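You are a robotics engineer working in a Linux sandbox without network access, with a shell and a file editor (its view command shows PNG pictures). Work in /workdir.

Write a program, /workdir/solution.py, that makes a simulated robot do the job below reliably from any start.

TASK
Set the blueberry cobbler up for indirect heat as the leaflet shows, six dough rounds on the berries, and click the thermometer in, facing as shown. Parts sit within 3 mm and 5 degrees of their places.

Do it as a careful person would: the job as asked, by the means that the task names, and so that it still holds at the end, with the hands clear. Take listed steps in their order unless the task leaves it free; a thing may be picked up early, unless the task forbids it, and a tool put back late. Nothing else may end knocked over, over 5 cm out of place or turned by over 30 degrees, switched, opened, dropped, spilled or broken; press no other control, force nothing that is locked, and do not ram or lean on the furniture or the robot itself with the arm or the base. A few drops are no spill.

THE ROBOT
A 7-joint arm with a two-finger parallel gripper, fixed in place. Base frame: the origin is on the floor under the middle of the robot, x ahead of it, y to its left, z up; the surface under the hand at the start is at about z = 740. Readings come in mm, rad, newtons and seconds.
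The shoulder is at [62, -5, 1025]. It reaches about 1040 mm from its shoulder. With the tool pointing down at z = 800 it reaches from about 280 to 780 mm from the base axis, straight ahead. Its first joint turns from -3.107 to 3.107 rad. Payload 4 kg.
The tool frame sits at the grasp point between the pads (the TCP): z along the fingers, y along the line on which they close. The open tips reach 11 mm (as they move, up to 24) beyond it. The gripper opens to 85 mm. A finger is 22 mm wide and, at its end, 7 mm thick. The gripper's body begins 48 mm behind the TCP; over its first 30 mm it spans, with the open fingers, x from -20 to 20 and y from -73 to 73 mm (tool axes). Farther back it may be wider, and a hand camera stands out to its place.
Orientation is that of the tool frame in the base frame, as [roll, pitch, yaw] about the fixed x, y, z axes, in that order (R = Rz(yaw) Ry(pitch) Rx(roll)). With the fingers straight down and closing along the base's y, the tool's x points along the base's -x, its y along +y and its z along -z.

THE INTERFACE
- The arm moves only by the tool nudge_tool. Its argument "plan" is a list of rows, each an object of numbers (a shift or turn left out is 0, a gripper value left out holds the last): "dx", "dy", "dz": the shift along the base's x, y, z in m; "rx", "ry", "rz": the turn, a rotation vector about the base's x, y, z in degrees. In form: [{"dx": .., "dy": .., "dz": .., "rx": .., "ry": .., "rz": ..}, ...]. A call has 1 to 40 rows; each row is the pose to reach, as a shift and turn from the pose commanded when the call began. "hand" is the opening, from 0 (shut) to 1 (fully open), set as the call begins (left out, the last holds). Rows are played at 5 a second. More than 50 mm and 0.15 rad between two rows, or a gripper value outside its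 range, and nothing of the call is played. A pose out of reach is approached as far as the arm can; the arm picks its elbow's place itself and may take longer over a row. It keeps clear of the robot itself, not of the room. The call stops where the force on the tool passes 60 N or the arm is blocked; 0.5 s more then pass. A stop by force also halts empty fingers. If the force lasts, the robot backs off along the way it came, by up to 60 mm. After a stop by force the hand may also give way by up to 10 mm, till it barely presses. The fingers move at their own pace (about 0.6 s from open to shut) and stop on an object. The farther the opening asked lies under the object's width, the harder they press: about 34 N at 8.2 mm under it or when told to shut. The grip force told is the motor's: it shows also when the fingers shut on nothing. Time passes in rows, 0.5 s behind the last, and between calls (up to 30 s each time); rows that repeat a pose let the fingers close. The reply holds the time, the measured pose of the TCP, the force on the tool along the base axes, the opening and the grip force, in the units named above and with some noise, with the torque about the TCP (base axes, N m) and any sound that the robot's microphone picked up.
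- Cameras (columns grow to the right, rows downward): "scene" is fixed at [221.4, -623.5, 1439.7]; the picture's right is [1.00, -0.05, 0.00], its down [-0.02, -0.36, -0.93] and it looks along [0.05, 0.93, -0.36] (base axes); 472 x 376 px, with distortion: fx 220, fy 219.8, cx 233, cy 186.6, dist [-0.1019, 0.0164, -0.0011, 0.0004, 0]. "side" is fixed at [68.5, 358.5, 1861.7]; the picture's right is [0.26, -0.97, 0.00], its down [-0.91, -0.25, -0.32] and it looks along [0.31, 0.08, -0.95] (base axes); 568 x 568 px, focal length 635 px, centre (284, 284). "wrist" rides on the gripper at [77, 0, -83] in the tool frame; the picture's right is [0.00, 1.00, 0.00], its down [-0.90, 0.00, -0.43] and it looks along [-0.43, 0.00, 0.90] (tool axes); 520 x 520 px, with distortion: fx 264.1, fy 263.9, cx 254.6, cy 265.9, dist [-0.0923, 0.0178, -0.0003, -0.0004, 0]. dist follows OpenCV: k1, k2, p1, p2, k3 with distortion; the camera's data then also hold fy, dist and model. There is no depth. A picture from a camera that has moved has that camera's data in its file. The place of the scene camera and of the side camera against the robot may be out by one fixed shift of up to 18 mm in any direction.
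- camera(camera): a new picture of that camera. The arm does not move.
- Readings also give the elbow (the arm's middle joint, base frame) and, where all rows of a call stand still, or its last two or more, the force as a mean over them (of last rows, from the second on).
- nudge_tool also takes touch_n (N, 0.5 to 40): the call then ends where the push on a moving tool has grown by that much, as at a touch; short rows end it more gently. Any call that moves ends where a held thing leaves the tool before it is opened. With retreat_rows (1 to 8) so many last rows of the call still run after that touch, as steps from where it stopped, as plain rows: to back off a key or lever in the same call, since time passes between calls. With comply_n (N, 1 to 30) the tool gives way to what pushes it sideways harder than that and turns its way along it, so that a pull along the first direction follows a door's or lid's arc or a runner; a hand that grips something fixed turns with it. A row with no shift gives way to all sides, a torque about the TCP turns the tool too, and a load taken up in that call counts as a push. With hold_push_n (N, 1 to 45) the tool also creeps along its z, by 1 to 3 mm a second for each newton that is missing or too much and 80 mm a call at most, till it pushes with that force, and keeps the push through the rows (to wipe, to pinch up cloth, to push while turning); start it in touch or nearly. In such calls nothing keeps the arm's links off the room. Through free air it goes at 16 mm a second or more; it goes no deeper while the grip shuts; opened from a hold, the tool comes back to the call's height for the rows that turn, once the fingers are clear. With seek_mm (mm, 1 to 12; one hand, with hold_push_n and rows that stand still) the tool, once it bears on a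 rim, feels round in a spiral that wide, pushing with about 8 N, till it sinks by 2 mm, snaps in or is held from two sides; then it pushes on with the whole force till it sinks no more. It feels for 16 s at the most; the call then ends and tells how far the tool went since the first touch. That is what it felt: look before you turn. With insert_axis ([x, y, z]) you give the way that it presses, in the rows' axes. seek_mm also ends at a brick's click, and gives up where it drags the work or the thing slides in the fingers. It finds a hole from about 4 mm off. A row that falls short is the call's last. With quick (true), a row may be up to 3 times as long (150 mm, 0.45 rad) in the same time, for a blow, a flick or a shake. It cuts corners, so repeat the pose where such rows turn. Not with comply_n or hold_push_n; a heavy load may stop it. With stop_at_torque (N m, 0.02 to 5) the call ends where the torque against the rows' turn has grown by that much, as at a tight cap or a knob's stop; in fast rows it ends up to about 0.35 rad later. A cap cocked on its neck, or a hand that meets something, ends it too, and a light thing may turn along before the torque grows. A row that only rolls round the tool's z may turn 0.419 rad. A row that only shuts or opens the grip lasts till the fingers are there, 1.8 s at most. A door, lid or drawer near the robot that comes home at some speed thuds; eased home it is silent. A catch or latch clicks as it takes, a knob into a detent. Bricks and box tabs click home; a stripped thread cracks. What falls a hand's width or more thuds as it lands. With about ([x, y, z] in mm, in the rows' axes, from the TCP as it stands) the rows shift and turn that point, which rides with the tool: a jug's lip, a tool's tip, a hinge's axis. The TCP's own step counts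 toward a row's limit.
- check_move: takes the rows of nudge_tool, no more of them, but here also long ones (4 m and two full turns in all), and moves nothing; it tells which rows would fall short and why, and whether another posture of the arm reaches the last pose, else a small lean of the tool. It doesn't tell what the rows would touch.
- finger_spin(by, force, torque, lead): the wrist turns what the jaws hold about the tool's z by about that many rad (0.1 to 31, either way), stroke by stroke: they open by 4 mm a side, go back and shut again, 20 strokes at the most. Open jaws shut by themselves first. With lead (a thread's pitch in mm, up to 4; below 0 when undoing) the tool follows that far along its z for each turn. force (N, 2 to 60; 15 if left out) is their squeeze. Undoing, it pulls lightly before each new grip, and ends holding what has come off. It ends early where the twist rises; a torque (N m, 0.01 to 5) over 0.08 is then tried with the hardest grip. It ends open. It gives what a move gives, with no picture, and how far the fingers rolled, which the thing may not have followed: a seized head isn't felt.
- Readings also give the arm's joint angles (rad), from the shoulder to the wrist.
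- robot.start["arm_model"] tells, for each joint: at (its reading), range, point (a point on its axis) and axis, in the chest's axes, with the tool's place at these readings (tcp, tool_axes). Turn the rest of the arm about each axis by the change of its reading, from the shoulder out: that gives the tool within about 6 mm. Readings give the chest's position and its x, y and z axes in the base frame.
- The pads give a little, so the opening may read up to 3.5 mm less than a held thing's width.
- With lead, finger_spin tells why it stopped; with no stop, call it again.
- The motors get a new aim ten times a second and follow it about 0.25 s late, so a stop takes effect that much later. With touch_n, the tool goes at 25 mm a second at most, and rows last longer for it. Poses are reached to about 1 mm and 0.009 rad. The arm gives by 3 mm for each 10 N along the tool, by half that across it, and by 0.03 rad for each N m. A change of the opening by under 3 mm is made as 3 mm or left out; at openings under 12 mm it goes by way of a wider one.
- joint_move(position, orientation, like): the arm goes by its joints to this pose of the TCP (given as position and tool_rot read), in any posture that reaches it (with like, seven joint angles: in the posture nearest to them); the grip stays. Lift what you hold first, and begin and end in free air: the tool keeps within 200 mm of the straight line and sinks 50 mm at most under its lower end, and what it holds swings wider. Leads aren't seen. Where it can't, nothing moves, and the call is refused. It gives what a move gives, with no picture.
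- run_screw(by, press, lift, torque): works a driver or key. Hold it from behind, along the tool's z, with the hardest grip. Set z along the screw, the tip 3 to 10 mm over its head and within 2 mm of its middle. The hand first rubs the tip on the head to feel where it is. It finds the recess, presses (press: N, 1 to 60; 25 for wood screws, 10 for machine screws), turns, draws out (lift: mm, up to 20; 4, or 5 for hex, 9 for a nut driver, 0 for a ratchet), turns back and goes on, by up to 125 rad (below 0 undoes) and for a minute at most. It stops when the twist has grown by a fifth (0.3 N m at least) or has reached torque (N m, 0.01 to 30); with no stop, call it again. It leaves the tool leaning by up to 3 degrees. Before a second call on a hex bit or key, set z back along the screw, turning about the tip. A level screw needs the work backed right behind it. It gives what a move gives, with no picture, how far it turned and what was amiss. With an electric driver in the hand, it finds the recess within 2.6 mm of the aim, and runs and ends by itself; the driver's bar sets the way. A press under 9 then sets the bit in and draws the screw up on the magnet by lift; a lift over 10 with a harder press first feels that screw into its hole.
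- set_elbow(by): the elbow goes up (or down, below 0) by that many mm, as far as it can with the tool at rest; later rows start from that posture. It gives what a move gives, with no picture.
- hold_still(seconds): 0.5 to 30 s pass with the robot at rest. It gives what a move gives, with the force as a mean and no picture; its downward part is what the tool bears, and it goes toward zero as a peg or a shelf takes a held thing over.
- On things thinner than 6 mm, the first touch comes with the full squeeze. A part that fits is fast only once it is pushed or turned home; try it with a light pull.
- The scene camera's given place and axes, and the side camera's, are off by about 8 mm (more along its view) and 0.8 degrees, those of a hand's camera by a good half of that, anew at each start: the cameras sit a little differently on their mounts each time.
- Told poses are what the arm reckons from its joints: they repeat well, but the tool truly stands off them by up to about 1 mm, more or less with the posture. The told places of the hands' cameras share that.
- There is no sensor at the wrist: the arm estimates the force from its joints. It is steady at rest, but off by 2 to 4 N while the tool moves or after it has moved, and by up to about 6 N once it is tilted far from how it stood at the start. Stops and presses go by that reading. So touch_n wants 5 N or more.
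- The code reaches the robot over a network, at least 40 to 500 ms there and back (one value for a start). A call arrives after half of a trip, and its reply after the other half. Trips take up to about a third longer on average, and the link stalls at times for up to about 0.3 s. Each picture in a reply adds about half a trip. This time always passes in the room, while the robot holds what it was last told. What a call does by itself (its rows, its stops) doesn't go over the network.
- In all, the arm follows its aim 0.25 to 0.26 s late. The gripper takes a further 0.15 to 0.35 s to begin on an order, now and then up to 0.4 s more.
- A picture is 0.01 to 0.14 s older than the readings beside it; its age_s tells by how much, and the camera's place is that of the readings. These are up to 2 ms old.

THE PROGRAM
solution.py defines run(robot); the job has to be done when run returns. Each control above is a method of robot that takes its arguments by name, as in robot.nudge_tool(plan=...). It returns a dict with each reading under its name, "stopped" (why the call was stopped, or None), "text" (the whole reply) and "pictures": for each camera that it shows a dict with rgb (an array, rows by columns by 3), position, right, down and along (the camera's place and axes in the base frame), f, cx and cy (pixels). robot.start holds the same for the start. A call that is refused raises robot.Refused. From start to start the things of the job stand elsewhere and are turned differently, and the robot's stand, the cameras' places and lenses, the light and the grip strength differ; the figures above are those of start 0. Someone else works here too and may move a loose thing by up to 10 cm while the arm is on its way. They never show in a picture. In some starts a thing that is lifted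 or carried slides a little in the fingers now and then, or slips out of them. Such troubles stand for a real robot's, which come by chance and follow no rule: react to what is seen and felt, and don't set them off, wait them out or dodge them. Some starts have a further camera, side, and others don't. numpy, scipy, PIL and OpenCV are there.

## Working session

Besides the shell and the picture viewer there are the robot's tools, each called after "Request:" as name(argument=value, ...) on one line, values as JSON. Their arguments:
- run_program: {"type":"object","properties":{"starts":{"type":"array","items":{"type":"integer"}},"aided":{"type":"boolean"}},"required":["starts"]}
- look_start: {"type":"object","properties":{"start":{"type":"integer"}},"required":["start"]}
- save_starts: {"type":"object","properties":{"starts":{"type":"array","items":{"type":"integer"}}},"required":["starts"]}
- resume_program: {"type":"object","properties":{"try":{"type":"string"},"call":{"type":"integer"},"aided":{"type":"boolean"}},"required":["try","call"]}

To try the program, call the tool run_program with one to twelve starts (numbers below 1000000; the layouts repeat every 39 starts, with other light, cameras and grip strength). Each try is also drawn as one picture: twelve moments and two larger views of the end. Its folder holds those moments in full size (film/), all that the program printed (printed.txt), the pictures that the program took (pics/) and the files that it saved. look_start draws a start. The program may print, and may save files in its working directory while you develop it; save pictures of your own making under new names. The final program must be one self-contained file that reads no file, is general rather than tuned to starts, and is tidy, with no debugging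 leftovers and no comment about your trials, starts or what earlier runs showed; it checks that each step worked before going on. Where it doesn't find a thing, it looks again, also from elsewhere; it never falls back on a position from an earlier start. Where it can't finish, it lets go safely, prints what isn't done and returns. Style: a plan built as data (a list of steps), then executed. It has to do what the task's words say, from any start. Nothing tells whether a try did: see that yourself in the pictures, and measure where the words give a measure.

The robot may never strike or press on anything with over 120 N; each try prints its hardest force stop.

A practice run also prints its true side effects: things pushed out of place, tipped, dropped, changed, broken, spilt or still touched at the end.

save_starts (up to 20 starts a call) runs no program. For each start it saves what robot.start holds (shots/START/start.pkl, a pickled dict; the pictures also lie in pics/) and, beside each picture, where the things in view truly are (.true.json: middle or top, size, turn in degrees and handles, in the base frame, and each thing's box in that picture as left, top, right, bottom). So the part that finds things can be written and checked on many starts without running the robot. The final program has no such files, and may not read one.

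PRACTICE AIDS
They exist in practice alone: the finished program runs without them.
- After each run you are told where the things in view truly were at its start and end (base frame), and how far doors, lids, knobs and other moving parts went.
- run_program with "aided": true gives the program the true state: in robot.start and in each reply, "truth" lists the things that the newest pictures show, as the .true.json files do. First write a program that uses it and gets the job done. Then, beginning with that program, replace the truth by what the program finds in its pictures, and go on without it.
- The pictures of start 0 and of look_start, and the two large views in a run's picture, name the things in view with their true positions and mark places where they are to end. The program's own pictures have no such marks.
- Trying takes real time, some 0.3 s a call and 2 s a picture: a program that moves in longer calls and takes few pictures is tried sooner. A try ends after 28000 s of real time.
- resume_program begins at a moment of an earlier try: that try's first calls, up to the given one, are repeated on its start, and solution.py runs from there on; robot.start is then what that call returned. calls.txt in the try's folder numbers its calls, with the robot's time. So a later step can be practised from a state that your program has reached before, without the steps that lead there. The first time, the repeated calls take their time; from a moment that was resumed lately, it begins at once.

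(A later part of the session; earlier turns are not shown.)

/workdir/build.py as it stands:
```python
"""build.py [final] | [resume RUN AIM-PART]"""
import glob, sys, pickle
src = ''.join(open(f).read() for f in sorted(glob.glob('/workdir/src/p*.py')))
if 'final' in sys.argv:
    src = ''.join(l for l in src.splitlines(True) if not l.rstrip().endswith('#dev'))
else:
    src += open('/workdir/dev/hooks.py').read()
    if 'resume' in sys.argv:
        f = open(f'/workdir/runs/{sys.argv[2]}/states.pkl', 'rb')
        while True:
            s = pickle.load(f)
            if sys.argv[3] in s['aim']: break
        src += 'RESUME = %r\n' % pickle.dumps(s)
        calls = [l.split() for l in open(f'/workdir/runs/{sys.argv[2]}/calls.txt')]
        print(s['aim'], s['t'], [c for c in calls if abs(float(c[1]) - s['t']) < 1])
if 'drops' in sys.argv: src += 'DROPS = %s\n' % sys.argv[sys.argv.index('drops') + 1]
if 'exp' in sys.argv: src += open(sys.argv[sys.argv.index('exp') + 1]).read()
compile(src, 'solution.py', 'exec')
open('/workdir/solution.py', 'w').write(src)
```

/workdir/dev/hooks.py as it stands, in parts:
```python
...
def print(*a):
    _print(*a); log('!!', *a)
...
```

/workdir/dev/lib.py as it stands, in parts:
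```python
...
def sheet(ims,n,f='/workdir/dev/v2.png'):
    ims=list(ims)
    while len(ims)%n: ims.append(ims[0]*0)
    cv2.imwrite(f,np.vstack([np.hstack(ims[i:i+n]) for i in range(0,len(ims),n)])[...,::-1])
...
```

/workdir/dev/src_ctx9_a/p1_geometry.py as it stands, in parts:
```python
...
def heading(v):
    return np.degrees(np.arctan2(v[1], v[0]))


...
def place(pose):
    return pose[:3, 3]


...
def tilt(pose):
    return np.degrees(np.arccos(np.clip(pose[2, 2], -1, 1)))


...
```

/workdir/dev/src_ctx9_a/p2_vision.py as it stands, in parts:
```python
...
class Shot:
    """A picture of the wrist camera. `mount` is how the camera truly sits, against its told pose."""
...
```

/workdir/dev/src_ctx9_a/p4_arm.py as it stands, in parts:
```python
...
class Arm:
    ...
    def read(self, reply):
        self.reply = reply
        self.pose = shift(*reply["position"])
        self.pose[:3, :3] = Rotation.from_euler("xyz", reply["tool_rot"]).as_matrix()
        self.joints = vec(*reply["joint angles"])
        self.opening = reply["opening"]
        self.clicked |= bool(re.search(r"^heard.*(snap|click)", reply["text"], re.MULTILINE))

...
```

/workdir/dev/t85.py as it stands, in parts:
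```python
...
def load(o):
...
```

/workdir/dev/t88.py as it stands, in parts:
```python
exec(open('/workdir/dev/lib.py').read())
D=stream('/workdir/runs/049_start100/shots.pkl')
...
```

Request:
run_program(starts=[109,110,111,112,113,114,115,116,117,118])

```text
start 109: the program ran to its end; ended at 746 s after 345 calls; force stops 0; side effects: cb round1 on the floor; picture: runs/051_start109/film.png
truly, at the start (base frame, mm): iron baking grate middle [447.0, -442.0, 757.0], turned -177.0 degrees; heat shield middle [716.0, -429.0, 750.0], turned -85.0 degrees; wire trivet middle [131.0, -548.0, 755.0], turned -160.0 degrees; blueberry dish middle [109.0, -253.0, 766.0], turned -11.0 degrees; dough round middle [573.0, -197.0, 758.0], turned 96.0 degrees; dough round middle [450.0, -169.0, 756.0], turned 85.0 degrees; dough round middle [328.0, -188.0, 755.0], turned 25.0 degrees; dough round middle [531.0, -280.0, 758.0], turned -111.0 degrees; dough round middle [455.0, -280.0, 758.0], turned -88.0 degrees; dough round middle [323.0, -292.0, 754.0], turned -156.0 degrees; grate thermometer middle [398.0, -281.0, 756.0], turned 136.0 degrees; floured board middle [455.0, -243.0, 744.0], turned -180.0 degrees; wooden block middle [685.0, -225.0, 751.0], turned -180.0 degrees
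truly, at the end (base frame, mm): iron baking grate middle [447.0, -441.0, 757.0], turned -177.0 degrees; heat shield middle [460.0, -442.0, 767.0], turned 3.0 degrees; wire trivet middle [460.0, -440.0, 776.0], turned -177.0 degrees; blueberry dish middle [461.0, -440.0, 817.0], turned -177.0 degrees; dough round middle [573.0, -197.0, 757.0], turned 96.0 degrees; dough round middle [602.0, -97.0, 22.0], turned 34.0 degrees; dough round middle [328.0, -188.0, 755.0], turned 25.0 degrees; dough round middle [539.0, -279.0, 758.0], turned -114.0 degrees; dough round middle [454.0, -279.0, 758.0], turned -87.0 degrees; dough round middle [323.0, -292.0, 754.0], turned -156.0 degrees; grate thermometer middle [398.0, -281.0, 756.0], turned 136.0 degrees; floured board middle [455.0, -243.0, 744.0], turned 180.0 degrees; leaflet middle [504.0, -695.0, 873.0], turned 175.0 degrees; wooden block middle [685.0, -225.0, 751.0], turned -180.0 degrees
Trouble with the trivet in the shield: the trivet isn't where it was.
Trouble with the front middle dough round: the dough round isn't in the fingers.
Trouble with the front middle dough round: the dough round isn't to be found.
Trouble with the front middle dough round: the dough round isn't to be found.
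Trouble with the front middle dough round: the dough round isn't to be found.
Trouble with the front middle dough round: the dough round isn't to be found.
Trouble with the front middle dough round: the dough round isn't to be found.
Trouble with the front middle dough round: the dough round isn't to be found.
Trouble with the front middle dough round: the dough round isn't to be found.
Not done: the front middle dough round; the front left dough round; the front right dough round; the back middle dough round; the back left dough round; the back right dough round; a look over the six rounds; the thermometer clicked in, facing the front; the last look over the cobbler.

start 110: the program ran to its end; ended at 719 s after 392 calls; force stops 0; side effects: none; picture: runs/051_start110/film.png
truly, at the start (base frame, mm): iron baking grate middle [485.0, -447.0, 757.0], turned -178.0 degrees; heat shield middle [765.0, -419.0, 750.0], turned 107.0 degrees; wire trivet middle [120.0, -510.0, 755.0], turned -42.0 degrees; blueberry dish middle [237.0, -244.0, 766.0], turned 179.0 degrees; dough round middle [624.0, -207.0, 758.0], turned -53.0 degrees; dough round middle [513.0, -186.0, 758.0], turned 36.0 degrees; dough round middle [438.0, -209.0, 758.0], turned -136.0 degrees; dough round middle [595.0, -298.0, 758.0], turned 155.0 degrees; dough round middle [511.0, -259.0, 758.0], turned -74.0 degrees; dough round middle [436.0, -283.0, 758.0], turned -67.0 degrees; grate thermometer middle [795.0, -204.0, 748.0], turned 35.0 degrees; floured board middle [513.0, -249.0, 744.0], turned 178.0 degrees
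truly, at the end (base frame, mm): iron baking grate middle [485.0, -447.0, 757.0], turned -178.0 degrees; heat shield middle [499.0, -447.0, 767.0], turned -178.0 degrees; wire trivet middle [498.0, -447.0, 776.0], turned 3.0 degrees; blueberry dish middle [499.0, -447.0, 817.0], turned 2.0 degrees; dough round middle [499.0, -418.0, 835.0], turned -116.0 degrees; dough round middle [500.0, -475.0, 835.0], turned 0.0 degrees; dough round middle [442.0, -421.0, 835.0], turned -156.0 degrees; dough round middle [444.0, -478.0, 835.0], turned 150.0 degrees; dough round middle [556.0, -472.0, 835.0], turned -87.0 degrees; dough round middle [553.0, -416.0, 835.0], turned -73.0 degrees; grate thermometer middle [351.0, -375.0, 798.0], turned -178.0 degrees; floured board middle [513.0, -249.0, 744.0], turned 178.0 degrees; leaflet middle [495.0, -678.0, 873.0], turned -179.0 degrees; wooden block middle [745.0, -231.0, 751.0], turned 165.0 degrees
Trouble with the back left dough round: the dough round isn't in the fingers.
Done.

start 111: the program ran to its end; ended at 905 s after 438 calls; force stops 0; side effects: none; picture: runs/051_start111/film.png
truly, at the start (base frame, mm): iron baking grate middle [493.0, 437.0, 757.0], turned -87.0 degrees; heat shield middle [476.0, 747.0, 750.0], turned 177.0 degrees; wire trivet middle [621.0, 52.0, 755.0], turned -28.0 degrees; blueberry dish middle [294.0, 151.0, 766.0], turned -87.0 degrees; dough round middle [218.0, 520.0, 756.0], turned 1.0 degrees; dough round middle [320.0, 323.0, 756.0], turned -99.0 degrees; dough round middle [226.0, 343.0, 757.0], turned -119.0 degrees; dough round middle [239.0, 607.0, 750.0], turned 13.0 degrees; dough round middle [330.0, 445.0, 758.0], turned 4.0 degrees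; dough round middle [432.0, 191.0, 750.0], turned 66.0 degrees; grate thermometer middle [324.0, 563.0, 754.0], turned 151.0 degrees; floured board middle [293.0, 444.0, 744.0], turned -88.0 degrees
truly, at the end (base frame, mm): iron baking grate middle [493.0, 437.0, 757.0], turned -87.0 degrees; heat shield middle [492.0, 451.0, 767.0], turned 94.0 degrees; wire trivet middle [492.0, 453.0, 776.0], turned -87.0 degrees; blueberry dish middle [493.0, 453.0, 817.0], turned 93.0 degrees; dough round middle [521.0, 454.0, 835.0], turned -73.0 degrees; dough round middle [468.0, 394.0, 835.0], turned -20.0 degrees; dough round middle [461.0, 506.0, 835.0], turned -168.0 degrees; dough round middle [522.0, 399.0, 835.0], turned -14.0 degrees; dough round middle [517.0, 510.0, 835.0], turned -8.0 degrees; dough round middle [465.0, 450.0, 835.0], turned -9.0 degrees; grate thermometer middle [423.0, 301.0, 798.0], turned -87.0 degrees; floured board middle [293.0, 444.0, 744.0], turned -88.0 degrees; leaflet middle [724.0, 464.0, 873.0], turned -89.0 degrees; wooden block middle [275.0, 685.0, 751.0], turned -90.0 degrees
Trouble with the dish on the trivet: the dish isn't where it was.
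Trouble with the front middle dough round: the dough round isn't in the fingers.
Trouble with the front left dough round: the dough round isn't in the fingers.
Trouble with the thermometer clicked in, facing the front: the thermometer isn't in the fingers.
Done.

start 112: the program ran to its end; ended at 679 s after 353 calls; force stops 0; side effects: none; picture: runs/051_start112/film.png
truly, at the start (base frame, mm): iron baking grate middle [556.0, 425.0, 757.0], turned -90.0 degrees; heat shield middle [540.0, 724.0, 750.0], turned 0.0 degrees; wire trivet middle [626.0, 45.0, 755.0], turned -173.0 degrees; blueberry dish middle [346.0, 117.0, 766.0], turned -84.0 degrees; dough round middle [308.0, 472.0, 758.0], turned -95.0 degrees; dough round middle [372.0, 608.0, 750.0], turned -176.0 degrees; dough round middle [381.0, 392.0, 758.0], turned -161.0 degrees; dough round middle [382.0, 466.0, 758.0], turned -26.0 degrees; dough round middle [496.0, 213.0, 750.0], turned 148.0 degrees; dough round middle [293.0, 402.0, 758.0], turned -166.0 degrees; grate thermometer middle [357.0, 818.0, 748.0], turned 80.0 degrees; floured board middle [338.0, 393.0, 744.0], turned -95.0 degrees; leaflet middle [784.0, 498.0, 873.0], turned -90.0 degrees
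truly, at the end (base frame, mm): iron baking grate middle [556.0, 425.0, 757.0], turned -90.0 degrees; heat shield middle [554.0, 440.0, 767.0], turned 90.0 degrees; wire trivet middle [555.0, 440.0, 776.0], turned -89.0 degrees; blueberry dish middle [556.0, 440.0, 817.0], turned 90.0 degrees; dough round middle [584.0, 384.0, 835.0], turned 41.0 degrees; dough round middle [583.0, 440.0, 835.0], turned 131.0 degrees; dough round middle [527.0, 384.0, 835.0], turned -127.0 degrees; dough round middle [528.0, 496.0, 835.0], turned -34.0 degrees; dough round middle [529.0, 440.0, 835.0], turned 132.0 degrees; dough round middle [583.0, 496.0, 835.0], turned 174.0 degrees; grate thermometer middle [478.0, 294.0, 798.0], turned -89.0 degrees; floured board middle [338.0, 393.0, 744.0], turned -95.0 degrees; leaflet middle [784.0, 498.0, 873.0], turned -90.0 degrees; wooden block middle [325.0, 685.0, 751.0], turned -90.0 degrees
Trouble with the dish on the trivet: the dish isn't in the fingers.
Trouble with the back right dough round: the dough round isn't in the fingers.
Done.

start 113: the program ran to its end; ended at 761 s after 346 calls; force stops 0; side effects: none; picture: runs/051_start113/film.png
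truly, at the start (base frame, mm): iron baking grate middle [494.0, 422.0, 757.0], turned 84.0 degrees; heat shield middle [494.0, 724.0, 750.0], turned 4.0 degrees; wire trivet middle [525.0, 131.0, 755.0], turned -96.0 degrees; blueberry dish middle [317.0, 27.0, 766.0], turned 101.0 degrees; dough round middle [317.0, 345.0, 758.0], turned -25.0 degrees; dough round middle [325.0, 837.0, 750.0], turned -174.0 degrees; dough round middle [242.0, 364.0, 758.0], turned -113.0 degrees; dough round middle [289.0, 591.0, 750.0], turned -51.0 degrees; dough round middle [330.0, 413.0, 758.0], turned 5.0 degrees; dough round middle [274.0, 239.0, 750.0], turned -137.0 degrees; grate thermometer middle [238.0, 422.0, 756.0], turned 36.0 degrees; floured board middle [293.0, 411.0, 744.0], turned -87.0 degrees
truly, at the end (base frame, mm): iron baking grate middle [494.0, 422.0, 757.0], turned 84.0 degrees; heat shield middle [492.0, 409.0, 767.0], turned 84.0 degrees; wire trivet middle [493.0, 409.0, 776.0], turned -96.0 degrees; blueberry dish middle [492.0, 409.0, 817.0], turned -96.0 degrees; dough round middle [457.0, 355.0, 835.0], turned -113.0 degrees; dough round middle [519.0, 405.0, 835.0], turned 114.0 degrees; dough round middle [469.0, 467.0, 835.0], turned -142.0 degrees; dough round middle [526.0, 461.0, 835.0], turned -81.0 degrees; dough round middle [464.0, 410.0, 835.0], turned -47.0 degrees; dough round middle [514.0, 349.0, 835.0], turned -130.0 degrees; grate thermometer middle [586.0, 544.0, 798.0], turned 84.0 degrees; floured board middle [293.0, 411.0, 744.0], turned -87.0 degrees; leaflet middle [762.0, 451.0, 873.0], turned -85.0 degrees; wooden block middle [275.0, 685.0, 751.0], turned -90.0 degrees
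Done.

start 114: the program ran to its end; ended at 669 s after 349 calls; force stops 0; side effects: none; picture: runs/051_start114/film.png
truly, at the start (base frame, mm): iron baking grate middle [516.0, -443.0, 757.0], turned -179.0 degrees; heat shield middle [803.0, -411.0, 750.0], turned 179.0 degrees; wire trivet middle [157.0, -461.0, 755.0], turned -7.0 degrees; blueberry dish middle [237.0, -260.0, 766.0], turned -180.0 degrees; dough round middle [624.0, -203.0, 758.0], turned -179.0 degrees; dough round middle [541.0, -163.0, 755.0], turned -64.0 degrees; dough round middle [423.0, -151.0, 750.0], turned 157.0 degrees; dough round middle [645.0, -268.0, 758.0], turned 143.0 degrees; dough round middle [704.0, -192.0, 750.0], turned 24.0 degrees; dough round middle [463.0, -265.0, 758.0], turned -101.0 degrees; grate thermometer middle [892.0, -244.0, 748.0], turned -39.0 degrees; floured board middle [549.0, -240.0, 744.0], turned -179.0 degrees
truly, at the end (base frame, mm): iron baking grate middle [516.0, -443.0, 757.0], turned -179.0 degrees; heat shield middle [531.0, -441.0, 767.0], turned -179.0 degrees; wire trivet middle [531.0, -442.0, 776.0], turned 1.0 degrees; blueberry dish middle [530.0, -443.0, 817.0], turned 1.0 degrees; dough round middle [475.0, -471.0, 835.0], turned 151.0 degrees; dough round middle [475.0, -415.0, 835.0], turned -63.0 degrees; dough round middle [530.0, -416.0, 835.0], turned 111.0 degrees; dough round middle [587.0, -469.0, 835.0], turned 128.0 degrees; dough round middle [532.0, -471.0, 835.0], turned -43.0 degrees; dough round middle [586.0, -413.0, 835.0], turned -107.0 degrees; grate thermometer middle [384.0, -367.0, 798.0], turned -179.0 degrees; floured board middle [549.0, -241.0, 744.0], turned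 -179.0 degrees; leaflet middle [541.0, -688.0, 873.0], turned 177.0 degrees; wooden block middle [785.0, -225.0, 751.0], turned 180.0 degrees
Done.

start 115: the program ran to its end; ended at 514 s after 272 calls; force stops 0; side effects: none; picture: runs/051_start115/film.png
truly, at the start (base frame, mm): iron baking grate middle [523.0, -423.0, 757.0], turned -179.0 degrees; heat shield middle [827.0, -486.0, 750.0], turned -93.0 degrees; wire trivet middle [98.0, -585.0, 755.0], turned -89.0 degrees; blueberry dish middle [143.0, -268.0, 766.0], turned 179.0 degrees; dough round middle [638.0, -194.0, 754.0], turned -108.0 degrees; dough round middle [555.0, -168.0, 755.0], turned -48.0 degrees; dough round middle [259.0, -425.0, 750.0], turned -54.0 degrees; dough round middle [719.0, -326.0, 750.0], turned 0.0 degrees; dough round middle [505.0, -280.0, 758.0], turned -88.0 degrees; dough round middle [429.0, -280.0, 758.0], turned -65.0 degrees; grate thermometer middle [831.0, -274.0, 748.0], turned -140.0 degrees; floured board middle [505.0, -243.0, 744.0], turned -180.0 degrees
truly, at the end (base frame, mm): iron baking grate middle [523.0, -423.0, 757.0], turned -179.0 degrees; heat shield middle [538.0, -424.0, 767.0], turned -179.0 degrees; wire trivet middle [538.0, -423.0, 776.0], turned 1.0 degrees; blueberry dish middle [539.0, -422.0, 817.0], turned 1.0 degrees; dough round middle [482.0, -395.0, 835.0], turned -108.0 degrees; dough round middle [594.0, -394.0, 835.0], turned -48.0 degrees; dough round middle [538.0, -395.0, 835.0], turned -69.0 degrees; dough round middle [538.0, -451.0, 835.0], turned -51.0 degrees; dough round middle [483.0, -451.0, 835.0], turned -87.0 degrees; dough round middle [595.0, -450.0, 835.0], turned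 -27.0 degrees; grate thermometer middle [391.0, -348.0, 798.0], turned -179.0 degrees; floured board middle [505.0, -243.0, 744.0], turned 180.0 degrees; wooden block middle [735.0, -225.0, 751.0], turned -180.0 degrees; leaflet middle [503.0, -670.0, 873.0], turned 180.0 degrees
Done.

start 116: the program ran to its end; ended at 690 s after 332 calls; force stops 0; side effects: none; picture: runs/051_start116/film.png
truly, at the start (base frame, mm): iron baking grate middle [480.0, 435.0, 757.0], turned -90.0 degrees; heat shield middle [455.0, 704.0, 750.0], turned -166.0 degrees; wire trivet middle [566.0, 102.0, 755.0], turned -172.0 degrees; blueberry dish middle [307.0, 69.0, 766.0], turned 91.0 degrees; dough round middle [241.0, 614.0, 750.0], turned -176.0 degrees; dough round middle [236.0, 491.0, 758.0], turned -158.0 degrees; dough round middle [315.0, 369.0, 758.0], turned 174.0 degrees; dough round middle [305.0, 438.0, 758.0], turned 73.0 degrees; dough round middle [221.0, 369.0, 756.0], turned -10.0 degrees; dough round middle [291.0, 238.0, 750.0], turned 174.0 degrees; grate thermometer middle [332.0, 565.0, 755.0], turned 31.0 degrees; floured board middle [293.0, 455.0, 744.0], turned -90.0 degrees
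truly, at the end (base frame, mm): iron baking grate middle [480.0, 435.0, 757.0], turned -90.0 degrees; heat shield middle [480.0, 450.0, 767.0], turned -90.0 degrees; wire trivet middle [479.0, 450.0, 776.0], turned -90.0 degrees; blueberry dish middle [479.0, 449.0, 817.0], turned -90.0 degrees; dough round middle [507.0, 393.0, 835.0], turned 154.0 degrees; dough round middle [451.0, 394.0, 835.0], turned -145.0 degrees; dough round middle [507.0, 449.0, 835.0], turned 130.0 degrees; dough round middle [506.0, 505.0, 835.0], turned 57.0 degrees; dough round middle [451.0, 505.0, 835.0], turned -107.0 degrees; dough round middle [451.0, 449.0, 835.0], turned 167.0 degrees; grate thermometer middle [402.0, 304.0, 798.0], turned -90.0 degrees; floured board middle [293.0, 455.0, 744.0], turned -90.0 degrees; leaflet middle [742.0, 476.0, 873.0], turned -100.0 degrees; wooden block middle [275.0, 685.0, 751.0], turned -90.0 degrees
Done.

start 117: the program ran to its end; ended at 763 s after 445 calls; force stops 0; side effects: none; picture: runs/051_start117/film.png
truly, at the start (base frame, mm): iron baking grate middle [545.0, 508.0, 757.0], turned -91.0 degrees; heat shield middle [521.0, 812.0, 750.0], turned 176.0 degrees; wire trivet middle [638.0, 142.0, 755.0], turned -156.0 degrees; blueberry dish middle [369.0, 182.0, 766.0], turned -77.0 degrees; dough round middle [288.0, 606.0, 758.0], turned 1.0 degrees; dough round middle [308.0, 491.0, 758.0], turned -68.0 degrees; dough round middle [307.0, 415.0, 758.0], turned -45.0 degrees; dough round middle [388.0, 617.0, 755.0], turned 38.0 degrees; dough round middle [382.0, 491.0, 758.0], turned 1.0 degrees; dough round middle [381.0, 415.0, 758.0], turned 24.0 degrees; grate thermometer middle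 [289.0, 696.0, 748.0], turned -92.0 degrees
truly, at the end (base frame, mm): iron baking grate middle [545.0, 508.0, 757.0], turned -91.0 degrees; heat shield middle [547.0, 522.0, 767.0], turned 89.0 degrees; wire trivet middle [546.0, 523.0, 776.0], turned -91.0 degrees; blueberry dish middle [546.0, 523.0, 817.0], turned 89.0 degrees; dough round middle [518.0, 523.0, 835.0], turned -59.0 degrees; dough round middle [308.0, 491.0, 758.0], turned -68.0 degrees; dough round middle [307.0, 415.0, 758.0], turned -45.0 degrees; dough round middle [517.0, 579.0, 835.0], turned 25.0 degrees; dough round middle [382.0, 491.0, 758.0], turned 1.0 degrees; dough round middle [515.0, 466.0, 835.0], turned -31.0 degrees; grate thermometer middle [289.0, 696.0, 748.0], turned -92.0 degrees; floured board middle [345.0, 491.0, 744.0], turned -91.0 degrees; wooden block middle [325.0, 735.0, 751.0], turned -90.0 degrees; leaflet middle [772.0, 498.0, 873.0], turned -93.0 degrees
Trouble with the trivet in the shield: the trivet doesn't come to sit in its place.
Trouble with the front middle dough round: the dough round isn't in the fingers.
Trouble with the front right dough round: there is no way to take the dough round.
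Trouble with the front right dough round: there is no way to take the dough round.
Trouble with the front right dough round: there is no way to take the dough round.
Trouble with the front right dough round: there is no way to take the dough round.
Trouble with the front right dough round: there is no way to take the dough round.
Trouble with the front right dough round: there is no way to take the dough round.
Trouble with the front right dough round: there is no way to take the dough round.
Trouble with the front right dough round: there is no way to take the dough round.
Not done: the front right dough round; the back middle dough round; the back left dough round; the back right dough round; a look over the six rounds; the thermometer clicked in, facing the front; the last look over the cobbler.

start 118: the program ran to its end; ended at 545 s after 300 calls; force stops 0; side effects: none; picture: runs/051_start118/film.png
truly, at the start (base frame, mm): iron baking grate middle [547.0, 419.0, 757.0], turned -88.0 degrees; heat shield middle [535.0, 743.0, 750.0], turned 102.0 degrees; wire trivet middle [596.0, 60.0, 755.0], turned 16.0 degrees; blueberry dish middle [358.0, 108.0, 766.0], turned -84.0 degrees; dough round middle [302.0, 572.0, 754.0], turned 134.0 degrees; dough round middle [489.0, 207.0, 750.0], turned -22.0 degrees; dough round middle [323.0, 341.0, 758.0], turned 121.0 degrees; dough round middle [342.0, 778.0, 750.0], turned 153.0 degrees; dough round middle [388.0, 507.0, 758.0], turned -54.0 degrees; dough round middle [586.0, 215.0, 750.0], turned -46.0 degrees; grate thermometer middle [393.0, 570.0, 752.0], turned 6.0 degrees; floured board middle [341.0, 439.0, 744.0], turned -92.0 degrees
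truly, at the end (base frame, mm): iron baking grate middle [547.0, 419.0, 757.0], turned -88.0 degrees; heat shield middle [546.0, 434.0, 767.0], turned 92.0 degrees; wire trivet middle [545.0, 433.0, 776.0], turned 92.0 degrees; blueberry dish middle [545.0, 434.0, 817.0], turned 92.0 degrees; dough round middle [516.0, 489.0, 835.0], turned 112.0 degrees; dough round middle [519.0, 377.0, 835.0], turned 36.0 degrees; dough round middle [519.0, 432.0, 835.0], turned 81.0 degrees; dough round middle [574.0, 434.0, 835.0], turned 87.0 degrees; dough round middle [577.0, 380.0, 835.0], turned -76.0 degrees; dough round middle [572.0, 491.0, 835.0], turned -21.0 degrees; grate thermometer middle [474.0, 286.0, 798.0], turned -87.0 degrees; floured board middle [341.0, 439.0, 744.0], turned -92.0 degrees; leaflet middle [797.0, 416.0, 873.0], turned -97.0 degrees; wooden block middle [325.0, 685.0, 751.0], turned -90.0 degrees
Done.
```

View /workdir/runs/051_start109/film.png

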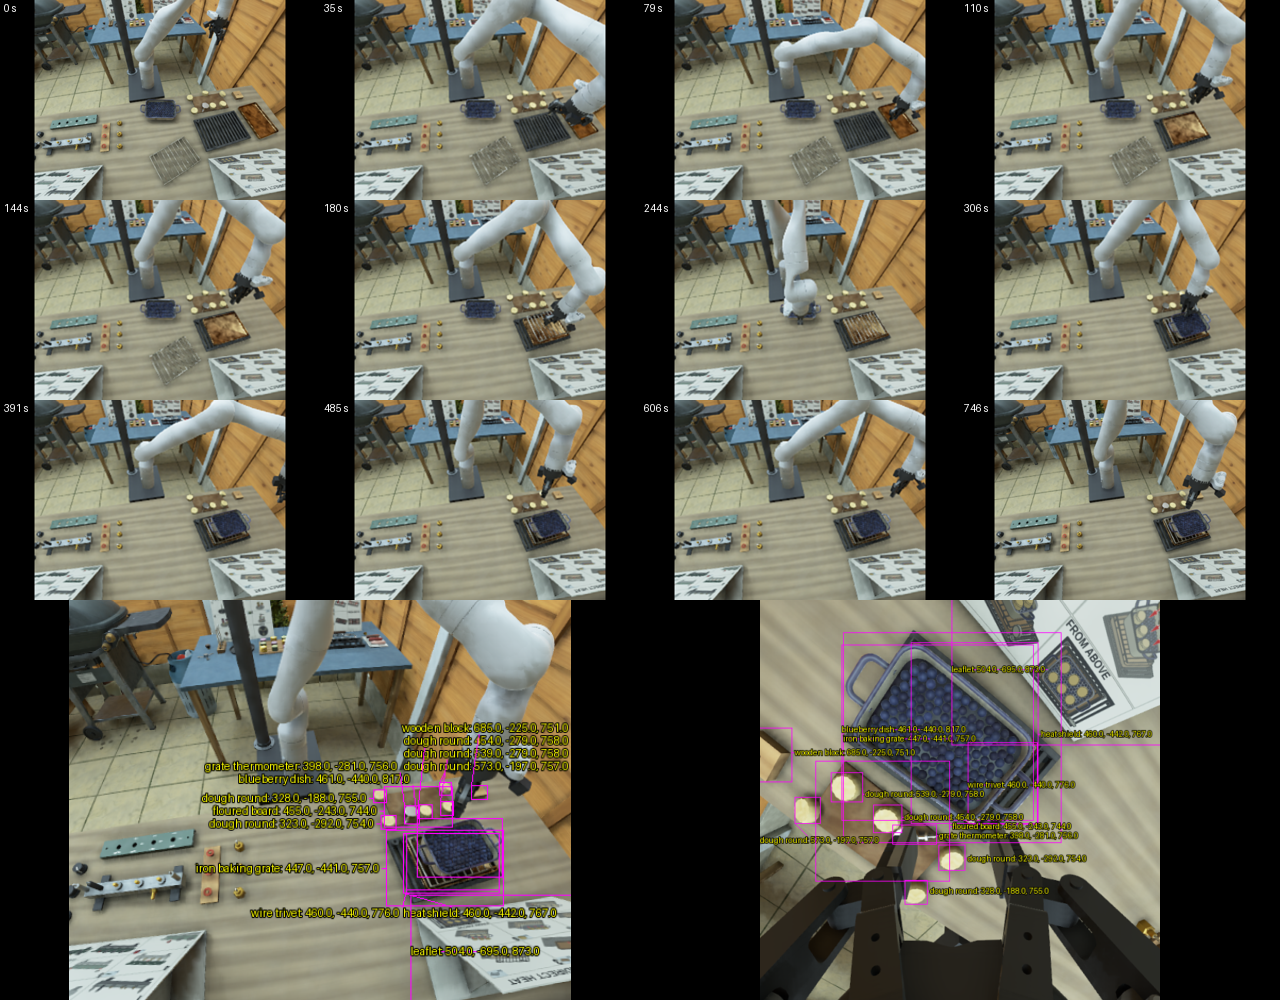

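View /workdir/runs/051_start117/film.png

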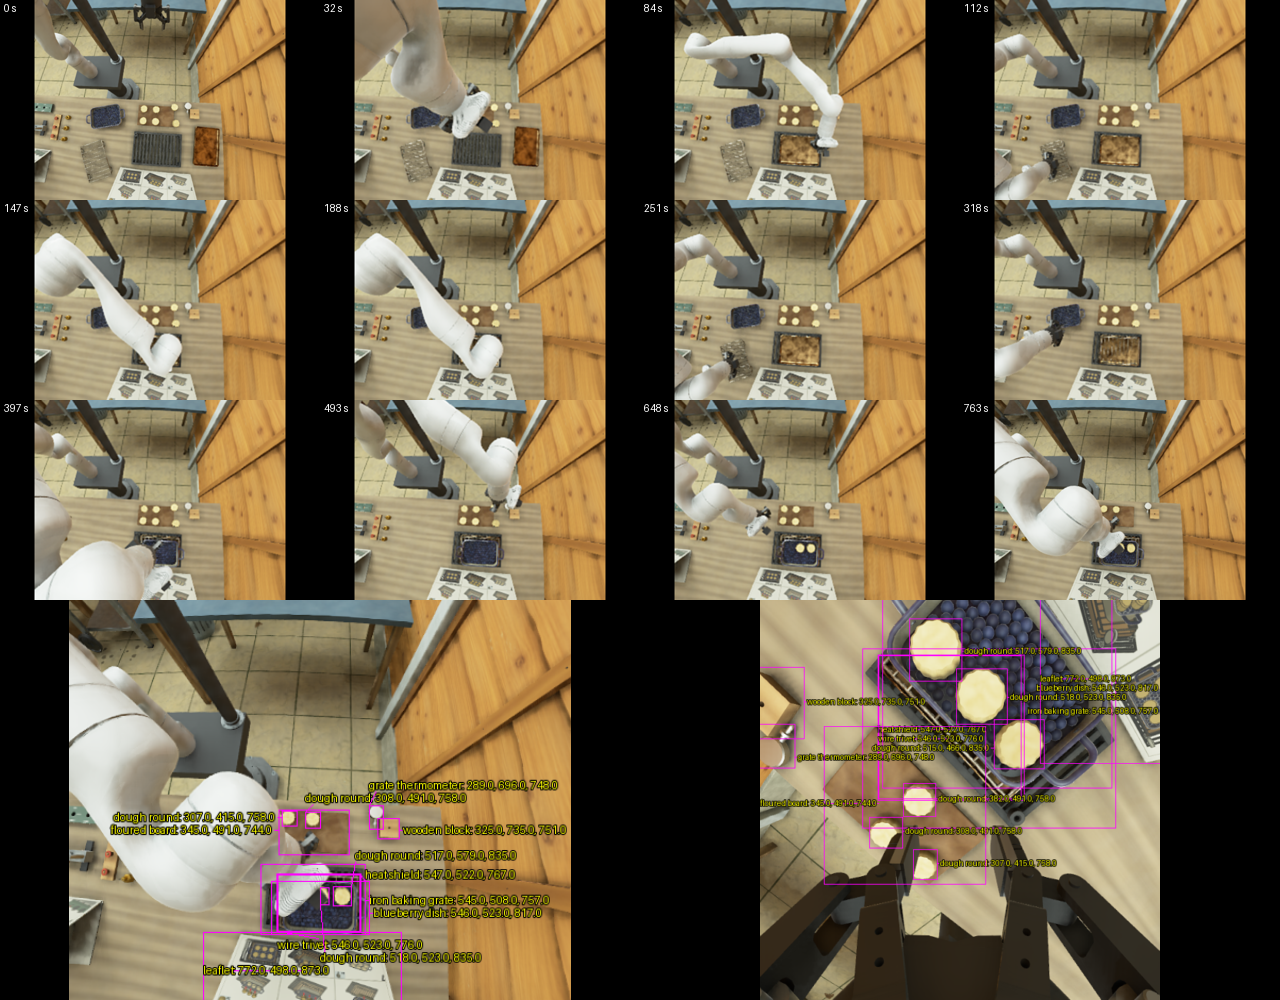

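```bash
cd /workdir; ls runs/051_start109 runs/051_start109/film | head -30; ls runs/051_start109/pics | wc -l; sed -n '120,175p' runs/051_start109/calls.txt | cut -c1-170
```

```text
runs/051_start109:
calls.txt
film
film.png
pics
printed.txt
solution.py

runs/051_start109/film:
00_0s.png
01_35s.png
02_79s.png
03_110s.png
04_144s.png
05_180s.png
06_244s.png
07_306s.png
08_391s.png
09_485s.png
10_606s.png
11_746s.png
278
120 243.8 s nudge_tool
121 244.0 s camera
122 246.0 s nudge_tool
123 247.7 s nudge_tool
124 250.2 s nudge_tool
125 250.3 s camera
126 259.7 s nudge_tool
127 260.8 s nudge_tool
128 260.9 s camera
129 263.1 s nudge_tool
130 265.1 s nudge_tool
131 267.8 s nudge_tool
132 269.7 s nudge_tool
133 273.4 s joint_move
134 273.6 s camera
135 277.2 s joint_move
136 277.3 s camera
137 283.5 s joint_move
138 283.7 s camera
139 286.5 s joint_move
140 286.7 s camera
141 289.0 s nudge_tool
142 289.1 s camera
143 291.1 s nudge_tool
144 292.8 s nudge_tool
145 295.2 s nudge_tool
146 295.4 s camera
147 296.9 s nudge_tool
148 298.0 s nudge_tool
149 298.1 s camera
150 300.3 s nudge_tool
151 301.4 s nudge_tool
152 304.1 s nudge_tool
153 305.8 s nudge_tool
154 307.6 s nudge_tool
155 312.6 s joint_move
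156 312.8 s camera
157 316.4 s joint_move
158 316.5 s camera
159 323.5 s joint_move
160 323.6 s camera
161 325.6 s nudge_tool
162 325.7 s camera
163 331.0 s nudge_tool
164 333.4 s joint_move
165 333.5 s camera
166 336.4 s nudge_tool
167 336.6 s camera
168 338.3 s nudge_tool
169 340.3 s nudge_tool
170 341.9 s nudge_tool
171 343.4 s nudge_tool
172 345.2 s nudge_tool
173 347.3 s nudge_tool
174 350.2 s nudge_tool
175 350.3 s camera
```

```bash
cd /workdir; python3 build.py; sed -n '175,200p' runs/051_start109/calls.txt | cut -c1-170; ls runs/051_start109/pics | sed -n '100,135p' | tr '\n' ' '; cat src/p4_arm.py src/p3_room.py
```

```text
175 350.3 s camera
176 352.1 s nudge_tool
177 353.9 s nudge_tool
178 356.5 s joint_move
179 356.6 s camera
180 358.6 s nudge_tool
181 358.7 s camera
182 368.4 s nudge_tool
183 368.6 s camera
184 373.3 s joint_move
185 373.5 s camera
186 375.0 s nudge_tool
187 378.6 s joint_move
188 380.0 s nudge_tool
189 380.2 s camera
190 391.4 s joint_move
191 391.5 s camera
192 393.1 s joint_move
193 393.2 s camera
194 397.1 s joint_move
195 397.2 s camera
196 400.2 s joint_move
197 400.3 s camera
198 403.2 s joint_move
199 403.4 s camera
200 406.0 s joint_move
163_wrist.png 165_wrist.json 165_wrist.png 167_wrist.json 167_wrist.png 170_wrist.json 170_wrist.png 174_wrist.json 174_wrist.png 177_wrist.json 177_wrist.png 185_wrist.json 185_wrist.png 187_wrist.json 187_wrist.png 190_wrist.json 190_wrist.png 192_wrist.json 192_wrist.png 195_wrist.json 195_wrist.png 197_wrist.json 197_wrist.png 206_wrist.json 206_wrist.png 210_wrist.json 210_wrist.png 212_wrist.json 212_wrist.png 215_wrist.json 215_wrist.png 217_wrist.json 217_wrist.png 221_wrist.json 221_wrist.png 224_wrist.json 

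# ---------------------------------------------------------------------------------------------------- the arm

class Trouble(Exception):
    """Something didn't go as planned. The step may be tried again."""


MISHAPS = Trouble, ValueError, IndexError, cv2.error  # The latter come of sums that fail on a poor picture.
ROW_KEYS = "dx", "dy", "dz", "rx", "ry", "rz"
ROWS_A_SECOND, MOST_ROWS, TURN_SPEED = 5, 40, 38.


class Arm:
    def __init__(self, robot):
        self.robot = robot
        self.mount = None
        self.clicked = False
        self.read(robot.start)

    def read(self, reply):
        self.reply = reply
        self.pose = shift(*reply["position"])
        self.pose[:3, :3] = Rotation.from_euler("xyz", reply["tool_rot"]).as_matrix()
        self.joints = vec(*reply["joint angles"])
        self.opening = reply["opening"]
        self.clicked |= bool(re.search(r"^heard.*(snap|click)", reply["text"], re.MULTILINE))

    def shoot(self):
        reply = self.robot.camera(camera="wrist")
        shot = Shot(reply["pictures"]["wrist"], self.opening, self.mount)
        dev_shot(self, reply, shot)  #dev
        return shot

    def nudge(self, poses, **options):
        """Plays the poses as rows and tells whether they ran to their end."""
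        rows = [np.r_[(place(pose) - place(self.pose)) / 1000, rotation_between(self.pose, pose)] for pose in poses]
        try:
            self.read(self.robot.nudge_tool(plan=[dict(zip(ROW_KEYS, map(float, row))) for row in rows], **options))
        except self.robot.Refused as refusal:
            raise Trouble(f"a move was refused ({refusal})") from refusal
        dev_nudge(self, poses, options)  #dev
        return not self.reply["stopped"] and "out of reach" not in self.reply["text"]

    def follow(self, poses, speed=200., **options):
        """Goes through the poses, starting and stopping gently, and tells whether it got to the last."""
        poses = [self.pose, *poses]
        legs = [gap(a, b) for a, b in zip(poses, poses[1:])]
        clock = np.cumsum([0] + [max(length / speed, angle / TURN_SPEED, 1e-3) for length, angle in legs])
        needed = 1.5 * ROWS_A_SECOND * clock[-1]
        calls = int(np.ceil(needed / (MOST_ROWS - 1)))
        beats = np.linspace(0, 1, int(np.ceil(needed / calls)) + 1)[1:]
        for call in range(calls):
            times = (call + beats ** 2 * (3 - 2 * beats)) / calls * clock[-1]
            marks = np.minimum(np.interp(times, clock, range(len(poses))), len(legs) - 1e-9)
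            rows = [blend(poses[int(mark)], poses[int(mark) + 1], mark % 1) for mark in marks]
            if not self.nudge(rows + rows[-1:], **options):
                return False
        return True

    def go(self, *poses, speed=200., **options):
        if not self.follow(poses, speed, **options):
            raise Trouble(f"the arm stopped short ({self.reply['stopped'] or 'out of reach'})")

    def swing(self, goal):
        """Goes by the joints to the posture with the elbow straight up."""
        joints = joints_for(goal)
        angles = Rotation.from_matrix(goal[:3, :3]).as_euler("xyz")
        try:
            self.read(self.robot.joint_move(position=place(goal).tolist(), orientation=angles.tolist(),
                                            like=joints.tolist()))
        except self.robot.Refused:
            log("joint_move refused", place(goal), joints)  #dev
            self.go(*[tool_at(q) for q in np.linspace(self.joints, joints, 30)[1:]])
        if gap(self.pose, goal)[0] > 15:
            raise Trouble("the arm didn't get where it was sent")

    def set_opening(self, opening):
        """The fingers may halt at a first touch. From too near their aim, they only get there by way of a wider one."""
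        for _ in range(4):
            if self.nudge([self.pose] * 3, hand=opening / FULL_OPENING):
                break
            if .8 < self.opening - opening < 3.5:
                self.nudge([self.pose] * 3, hand=(self.opening + 4) / FULL_OPENING)


# ---------------------------------------------------------------------------------------------------- room to move

# A box with round upright corners; with a `wall`, only a ring of that thickness.
Solid = namedtuple("Solid", "pose half corner wall")


def slab(a, b, bottom, top, corner=0., wall=0., at=(0, 0)):
    return Solid(shift(*at, (bottom + top) / 2), vec(a, b, (top - bottom) / 2), corner, wall)


def posed(pose, solids):
    return [solid._replace(pose=pose @ solid.pose) for solid in solids]


def box_distance(excess):
    return np.linalg.norm(np.maximum(excess, 0), axis=-1) + np.minimum(excess.max(-1), 0)


def distance(solid, points):
    """How far the points lie outside a solid; inside it, below 0."""
    excess = abs((points - place(solid.pose)) @ solid.pose[:3, :3]) - solid.half
    sideways = box_distance(excess[..., :2] + solid.corner) - solid.corner
    if solid.wall:
        sideways = abs(sideways + solid.wall / 2) - solid.wall / 2
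    return box_distance(np.stack([sideways, excess[..., 2]], -1))


def clearances(points, solids, horizon=60.):
    """The least distance of the points from each of the solids, as far as the horizon."""
    points = points.reshape(-1, 3)
    gaps = []
    for solid in solids:
        reach = abs(solid.pose[:3, :3]) @ solid.half + horizon
        near = points[(abs(points - place(solid.pose)) < reach).all(1)]
        gaps.append(min(distance(solid, near).min(), horizon) if len(near) else horizon)
    return np.array(gaps)


def surface(solids, spacing):
    """Points all over the outside of the solids."""
    clouds = []
    for solid in solids:
        ticks = [np.linspace(-half, half, int(np.ceil(2 * half / spacing)) + 1) for half in solid.half]
        points = np.stack(np.meshgrid(*ticks), -1).reshape(-1, 3)
        points = points[(abs(points) > solid.half - 1e-6).any(1)]
        inner = np.clip(points[:, :2], solid.corner - solid.half[:2], solid.half[:2] - solid.corner)
        beyond = points[:, :2] - inner
        points[:, :2] = inner + unit(beyond) * np.minimum(np.linalg.norm(beyond, axis=1, keepdims=True), solid.corner)
        clouds.append(apply(solid.pose, points))
    return np.vstack(clouds)


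HAND_BODY = surface([slab(46, 46, -350, -78, 46), slab(21, 17, -115, -77, at=(82, 0)),
                     slab(20, 20, -130, -85, at=(-37, 0)), slab(40, 46, -180, -125, 15, at=(40, 0))], 24)


@lru_cache
def hand_points(opening):
    """Points all over the hand, in the tool's frame."""
    sections = finger_sections(opening)
    sections = np.vstack([sections, (sections[1:] + sections[:-1]) / 2])
    return np.vstack([HAND_BODY, [(x * half, side * y, z) for z, half, *ys in sections for y in np.linspace(*ys, 3)
                                  for x in (-1, -.5, 0, .5, 1) for side in (-1, 1)]])


def swept(poses, points):
    return np.array([apply(pose, points) for pose in poses])


def backed(tool, by):
    """The tool drawn back as nearly upwards as it can go without the pads moving across their faces."""
    closing = tool[:3, 1]
    return shift(*by * unit(UP - closing[2] * closing)) @ tool


def risk(tool, opening, solids):
    """How awkward and tight it is to work at this pose: infinite where it is out of reach or the hand won't fit."""
    slack = min(ease(tool), ease(backed(tool, 60)))
    if slack < -.2:
        return np.inf
    gaps = clearances(apply(tool, hand_points(opening)), solids, 25.)
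    if gaps.min() < 0:
        return np.inf
    return np.exp(-gaps / 3).sum() + .3 * np.exp(-slack / .1) + .02 * abs(joints_for(tool)[6])
```

Request:
run_program(starts=[109,117], aided=true)

```text
start 109: the program ran to its end; ended at 892 s after 478 calls; force stops 0; side effects: none; picture: runs/052_start109/film.png
truly, at the start (base frame, mm): iron baking grate middle [447.0, -442.0, 757.0], turned -177.0 degrees; heat shield middle [716.0, -429.0, 750.0], turned -85.0 degrees; wire trivet middle [131.0, -548.0, 755.0], turned -160.0 degrees; blueberry dish middle [109.0, -253.0, 766.0], turned -11.0 degrees; dough round middle [573.0, -197.0, 758.0], turned 96.0 degrees; dough round middle [450.0, -169.0, 756.0], turned 85.0 degrees; dough round middle [328.0, -188.0, 755.0], turned 25.0 degrees; dough round middle [531.0, -280.0, 758.0], turned -111.0 degrees; dough round middle [455.0, -280.0, 758.0], turned -88.0 degrees; dough round middle [323.0, -292.0, 754.0], turned -156.0 degrees; grate thermometer middle [398.0, -281.0, 756.0], turned 136.0 degrees; floured board middle [455.0, -243.0, 744.0], turned -180.0 degrees; wooden block middle [685.0, -225.0, 751.0], turned -180.0 degrees
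truly, at the end (base frame, mm): iron baking grate middle [447.0, -442.0, 757.0], turned -177.0 degrees; heat shield middle [459.0, -440.0, 767.0], turned 3.0 degrees; wire trivet middle [460.0, -441.0, 776.0], turned -177.0 degrees; blueberry dish middle [461.0, -440.0, 817.0], turned -177.0 degrees; dough round middle [403.0, -416.0, 835.0], turned -31.0 degrees; dough round middle [458.0, -412.0, 835.0], turned 15.0 degrees; dough round middle [516.0, -409.0, 835.0], turned -61.0 degrees; dough round middle [461.0, -468.0, 835.0], turned -154.0 degrees; dough round middle [407.0, -472.0, 835.0], turned -105.0 degrees; dough round middle [517.0, -465.0, 835.0], turned 15.0 degrees; grate thermometer middle [312.0, -371.0, 798.0], turned -177.0 degrees; floured board middle [455.0, -243.0, 744.0], turned 180.0 degrees; leaflet middle [504.0, -695.0, 873.0], turned 175.0 degrees; wooden block middle [685.0, -225.0, 751.0], turned -180.0 degrees
Trouble with the trivet in the shield: the trivet isn't in the fingers.
Trouble with the front right dough round: the dough round isn't in the fingers.
Trouble with the back left dough round: the dough round isn't in the fingers.
Done.

start 117: the program ran to its end; ended at 519 s after 281 calls; force stops 0; side effects: none; picture: runs/052_start117/film.png
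truly, at the start (base frame, mm): iron baking grate middle [545.0, 508.0, 757.0], turned -91.0 degrees; heat shield middle [521.0, 812.0, 750.0], turned 176.0 degrees; wire trivet middle [638.0, 142.0, 755.0], turned -156.0 degrees; blueberry dish middle [369.0, 182.0, 766.0], turned -77.0 degrees; dough round middle [288.0, 606.0, 758.0], turned 1.0 degrees; dough round middle [308.0, 491.0, 758.0], turned -68.0 degrees; dough round middle [307.0, 415.0, 758.0], turned -45.0 degrees; dough round middle [388.0, 617.0, 755.0], turned 38.0 degrees; dough round middle [382.0, 491.0, 758.0], turned 1.0 degrees; dough round middle [381.0, 415.0, 758.0], turned 24.0 degrees; grate thermometer middle [289.0, 696.0, 748.0], turned -92.0 degrees
truly, at the end (base frame, mm): iron baking grate middle [545.0, 508.0, 757.0], turned -91.0 degrees; heat shield middle [546.0, 522.0, 767.0], turned 89.0 degrees; wire trivet middle [545.0, 522.0, 776.0], turned -91.0 degrees; blueberry dish middle [546.0, 522.0, 817.0], turned 90.0 degrees; dough round middle [518.0, 522.0, 835.0], turned -60.0 degrees; dough round middle [572.0, 465.0, 835.0], turned -1.0 degrees; dough round middle [573.0, 521.0, 835.0], turned 82.0 degrees; dough round middle [518.0, 578.0, 835.0], turned 24.0 degrees; dough round middle [574.0, 578.0, 835.0], turned 46.0 degrees; dough round middle [518.0, 467.0, 835.0], turned 15.0 degrees; grate thermometer middle [465.0, 379.0, 798.0], turned -91.0 degrees; floured board middle [345.0, 491.0, 744.0], turned -91.0 degrees; leaflet middle [772.0, 498.0, 873.0], turned -93.0 degrees; wooden block middle [325.0, 735.0, 751.0], turned -90.0 degrees
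Done.
```

```bash
cd /workdir; cat runs/051_start109/pics/187_wrist.json; echo; cat > dev/t89.py <<'E'
"""t89 RUN FROM TO [size] -> sheet of a run's wrist pictures, with tool places"""
exec(open('/workdir/dev/lib.py').read())
import json
run,a,b=sys.argv[1],int(sys.argv[2]),int(sys.argv[3]); z=int(sys.argv[4]) if len(sys.argv)>4 else 320
def pic_of(f):
    j=json.load(open(f[:-4]+'.json')); j['rgb']=cv2.imread(f)[...,::-1]; return j
ims=[]
for f in sorted(glob.glob(f'/workdir/runs/{run}/pics/*_wrist.png')):
    n=int(os.path.basename(f).split('_')[0])
    if a<=n<=b:
        s=Shot(pic_of(f),85,None); print(n,place(s.tool).round(1),'tilt',round(180-tilt(s.tool)),'yaw',round(heading(s.tool[:3,1])))
        im=cv2.resize(s.rgb.astype('u1'),(z,z),interpolation=cv2.INTER_AREA); cv2.putText(im,str(n),(3,14),0,.5,(255,0,255),1); ims.append(im)
sheet(ims,min(len(ims),1300//z))
E
python3 dev/t89.py 051_start109 205 260
```

```text
{"position": [450.6, -279.1, 1031.1], "right": [-0.9985, -0.0553, 0.0051], "down": [-0.0555, 0.9958, -0.073], "along": [-0.0011, -0.0732, -0.9974], "f": 264.1, "cx": 254.6, "cy": 265.9, "fy": 263.9, "dist": [-0.0923, 0.0178, -0.0003, -0.0004, 0], "model": "radial", "age_s": 0.081}
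206 [ 457.4 -374.1  901. ] tilt 0 yaw -158
210 [ 372.  -376.1  981.5] tilt 10 yaw -133
212 [ 454.5 -288.   981.7] tilt 10 yaw -133
215 [ 412.5 -332.   985.5] tilt 10 yaw -133
217 [ 521.6 -457.4  906.8] tilt 10 yaw -130
221 [ 629.4 -344.3  871.1] tilt 10 yaw -164
224 [ 713.7 -402.5  967.2] tilt 22 yaw -122
226 [ 706.1 -203.6  985.3] tilt 10 yaw -108
228 [ 381.3 -189.5  985.5] tilt 10 yaw -121
230 [  95.2 -197.9  985.4] tilt 10 yaw -170
232 [  89.7 -508.4  984.5] tilt 10 yaw -177
234 [ 406.5 -394.2  985.6] tilt 10 yaw -139
237 [ 370.9 -376.7  982.1] tilt 10 yaw -133
239 [ 454.5 -288.   981.5] tilt 10 yaw -133
241 [ 413.  -332.5  985.3] tilt 10 yaw -134
243 [ 522.2 -456.1  907.9] tilt 10 yaw -129
248 [ 628.8 -343.6  872.7] tilt 10 yaw -165
250 [ 713.8 -402.4  966.7] tilt 22 yaw -122
252 [ 706.4 -206.   984.2] tilt 10 yaw -107
254 [ 381.3 -189.3  984.9] tilt 10 yaw -120
257 [  95.8 -198.1  985.8] tilt 10 yaw -170
259 [  89.1 -508.1  985.2] tilt 10 yaw -177
```

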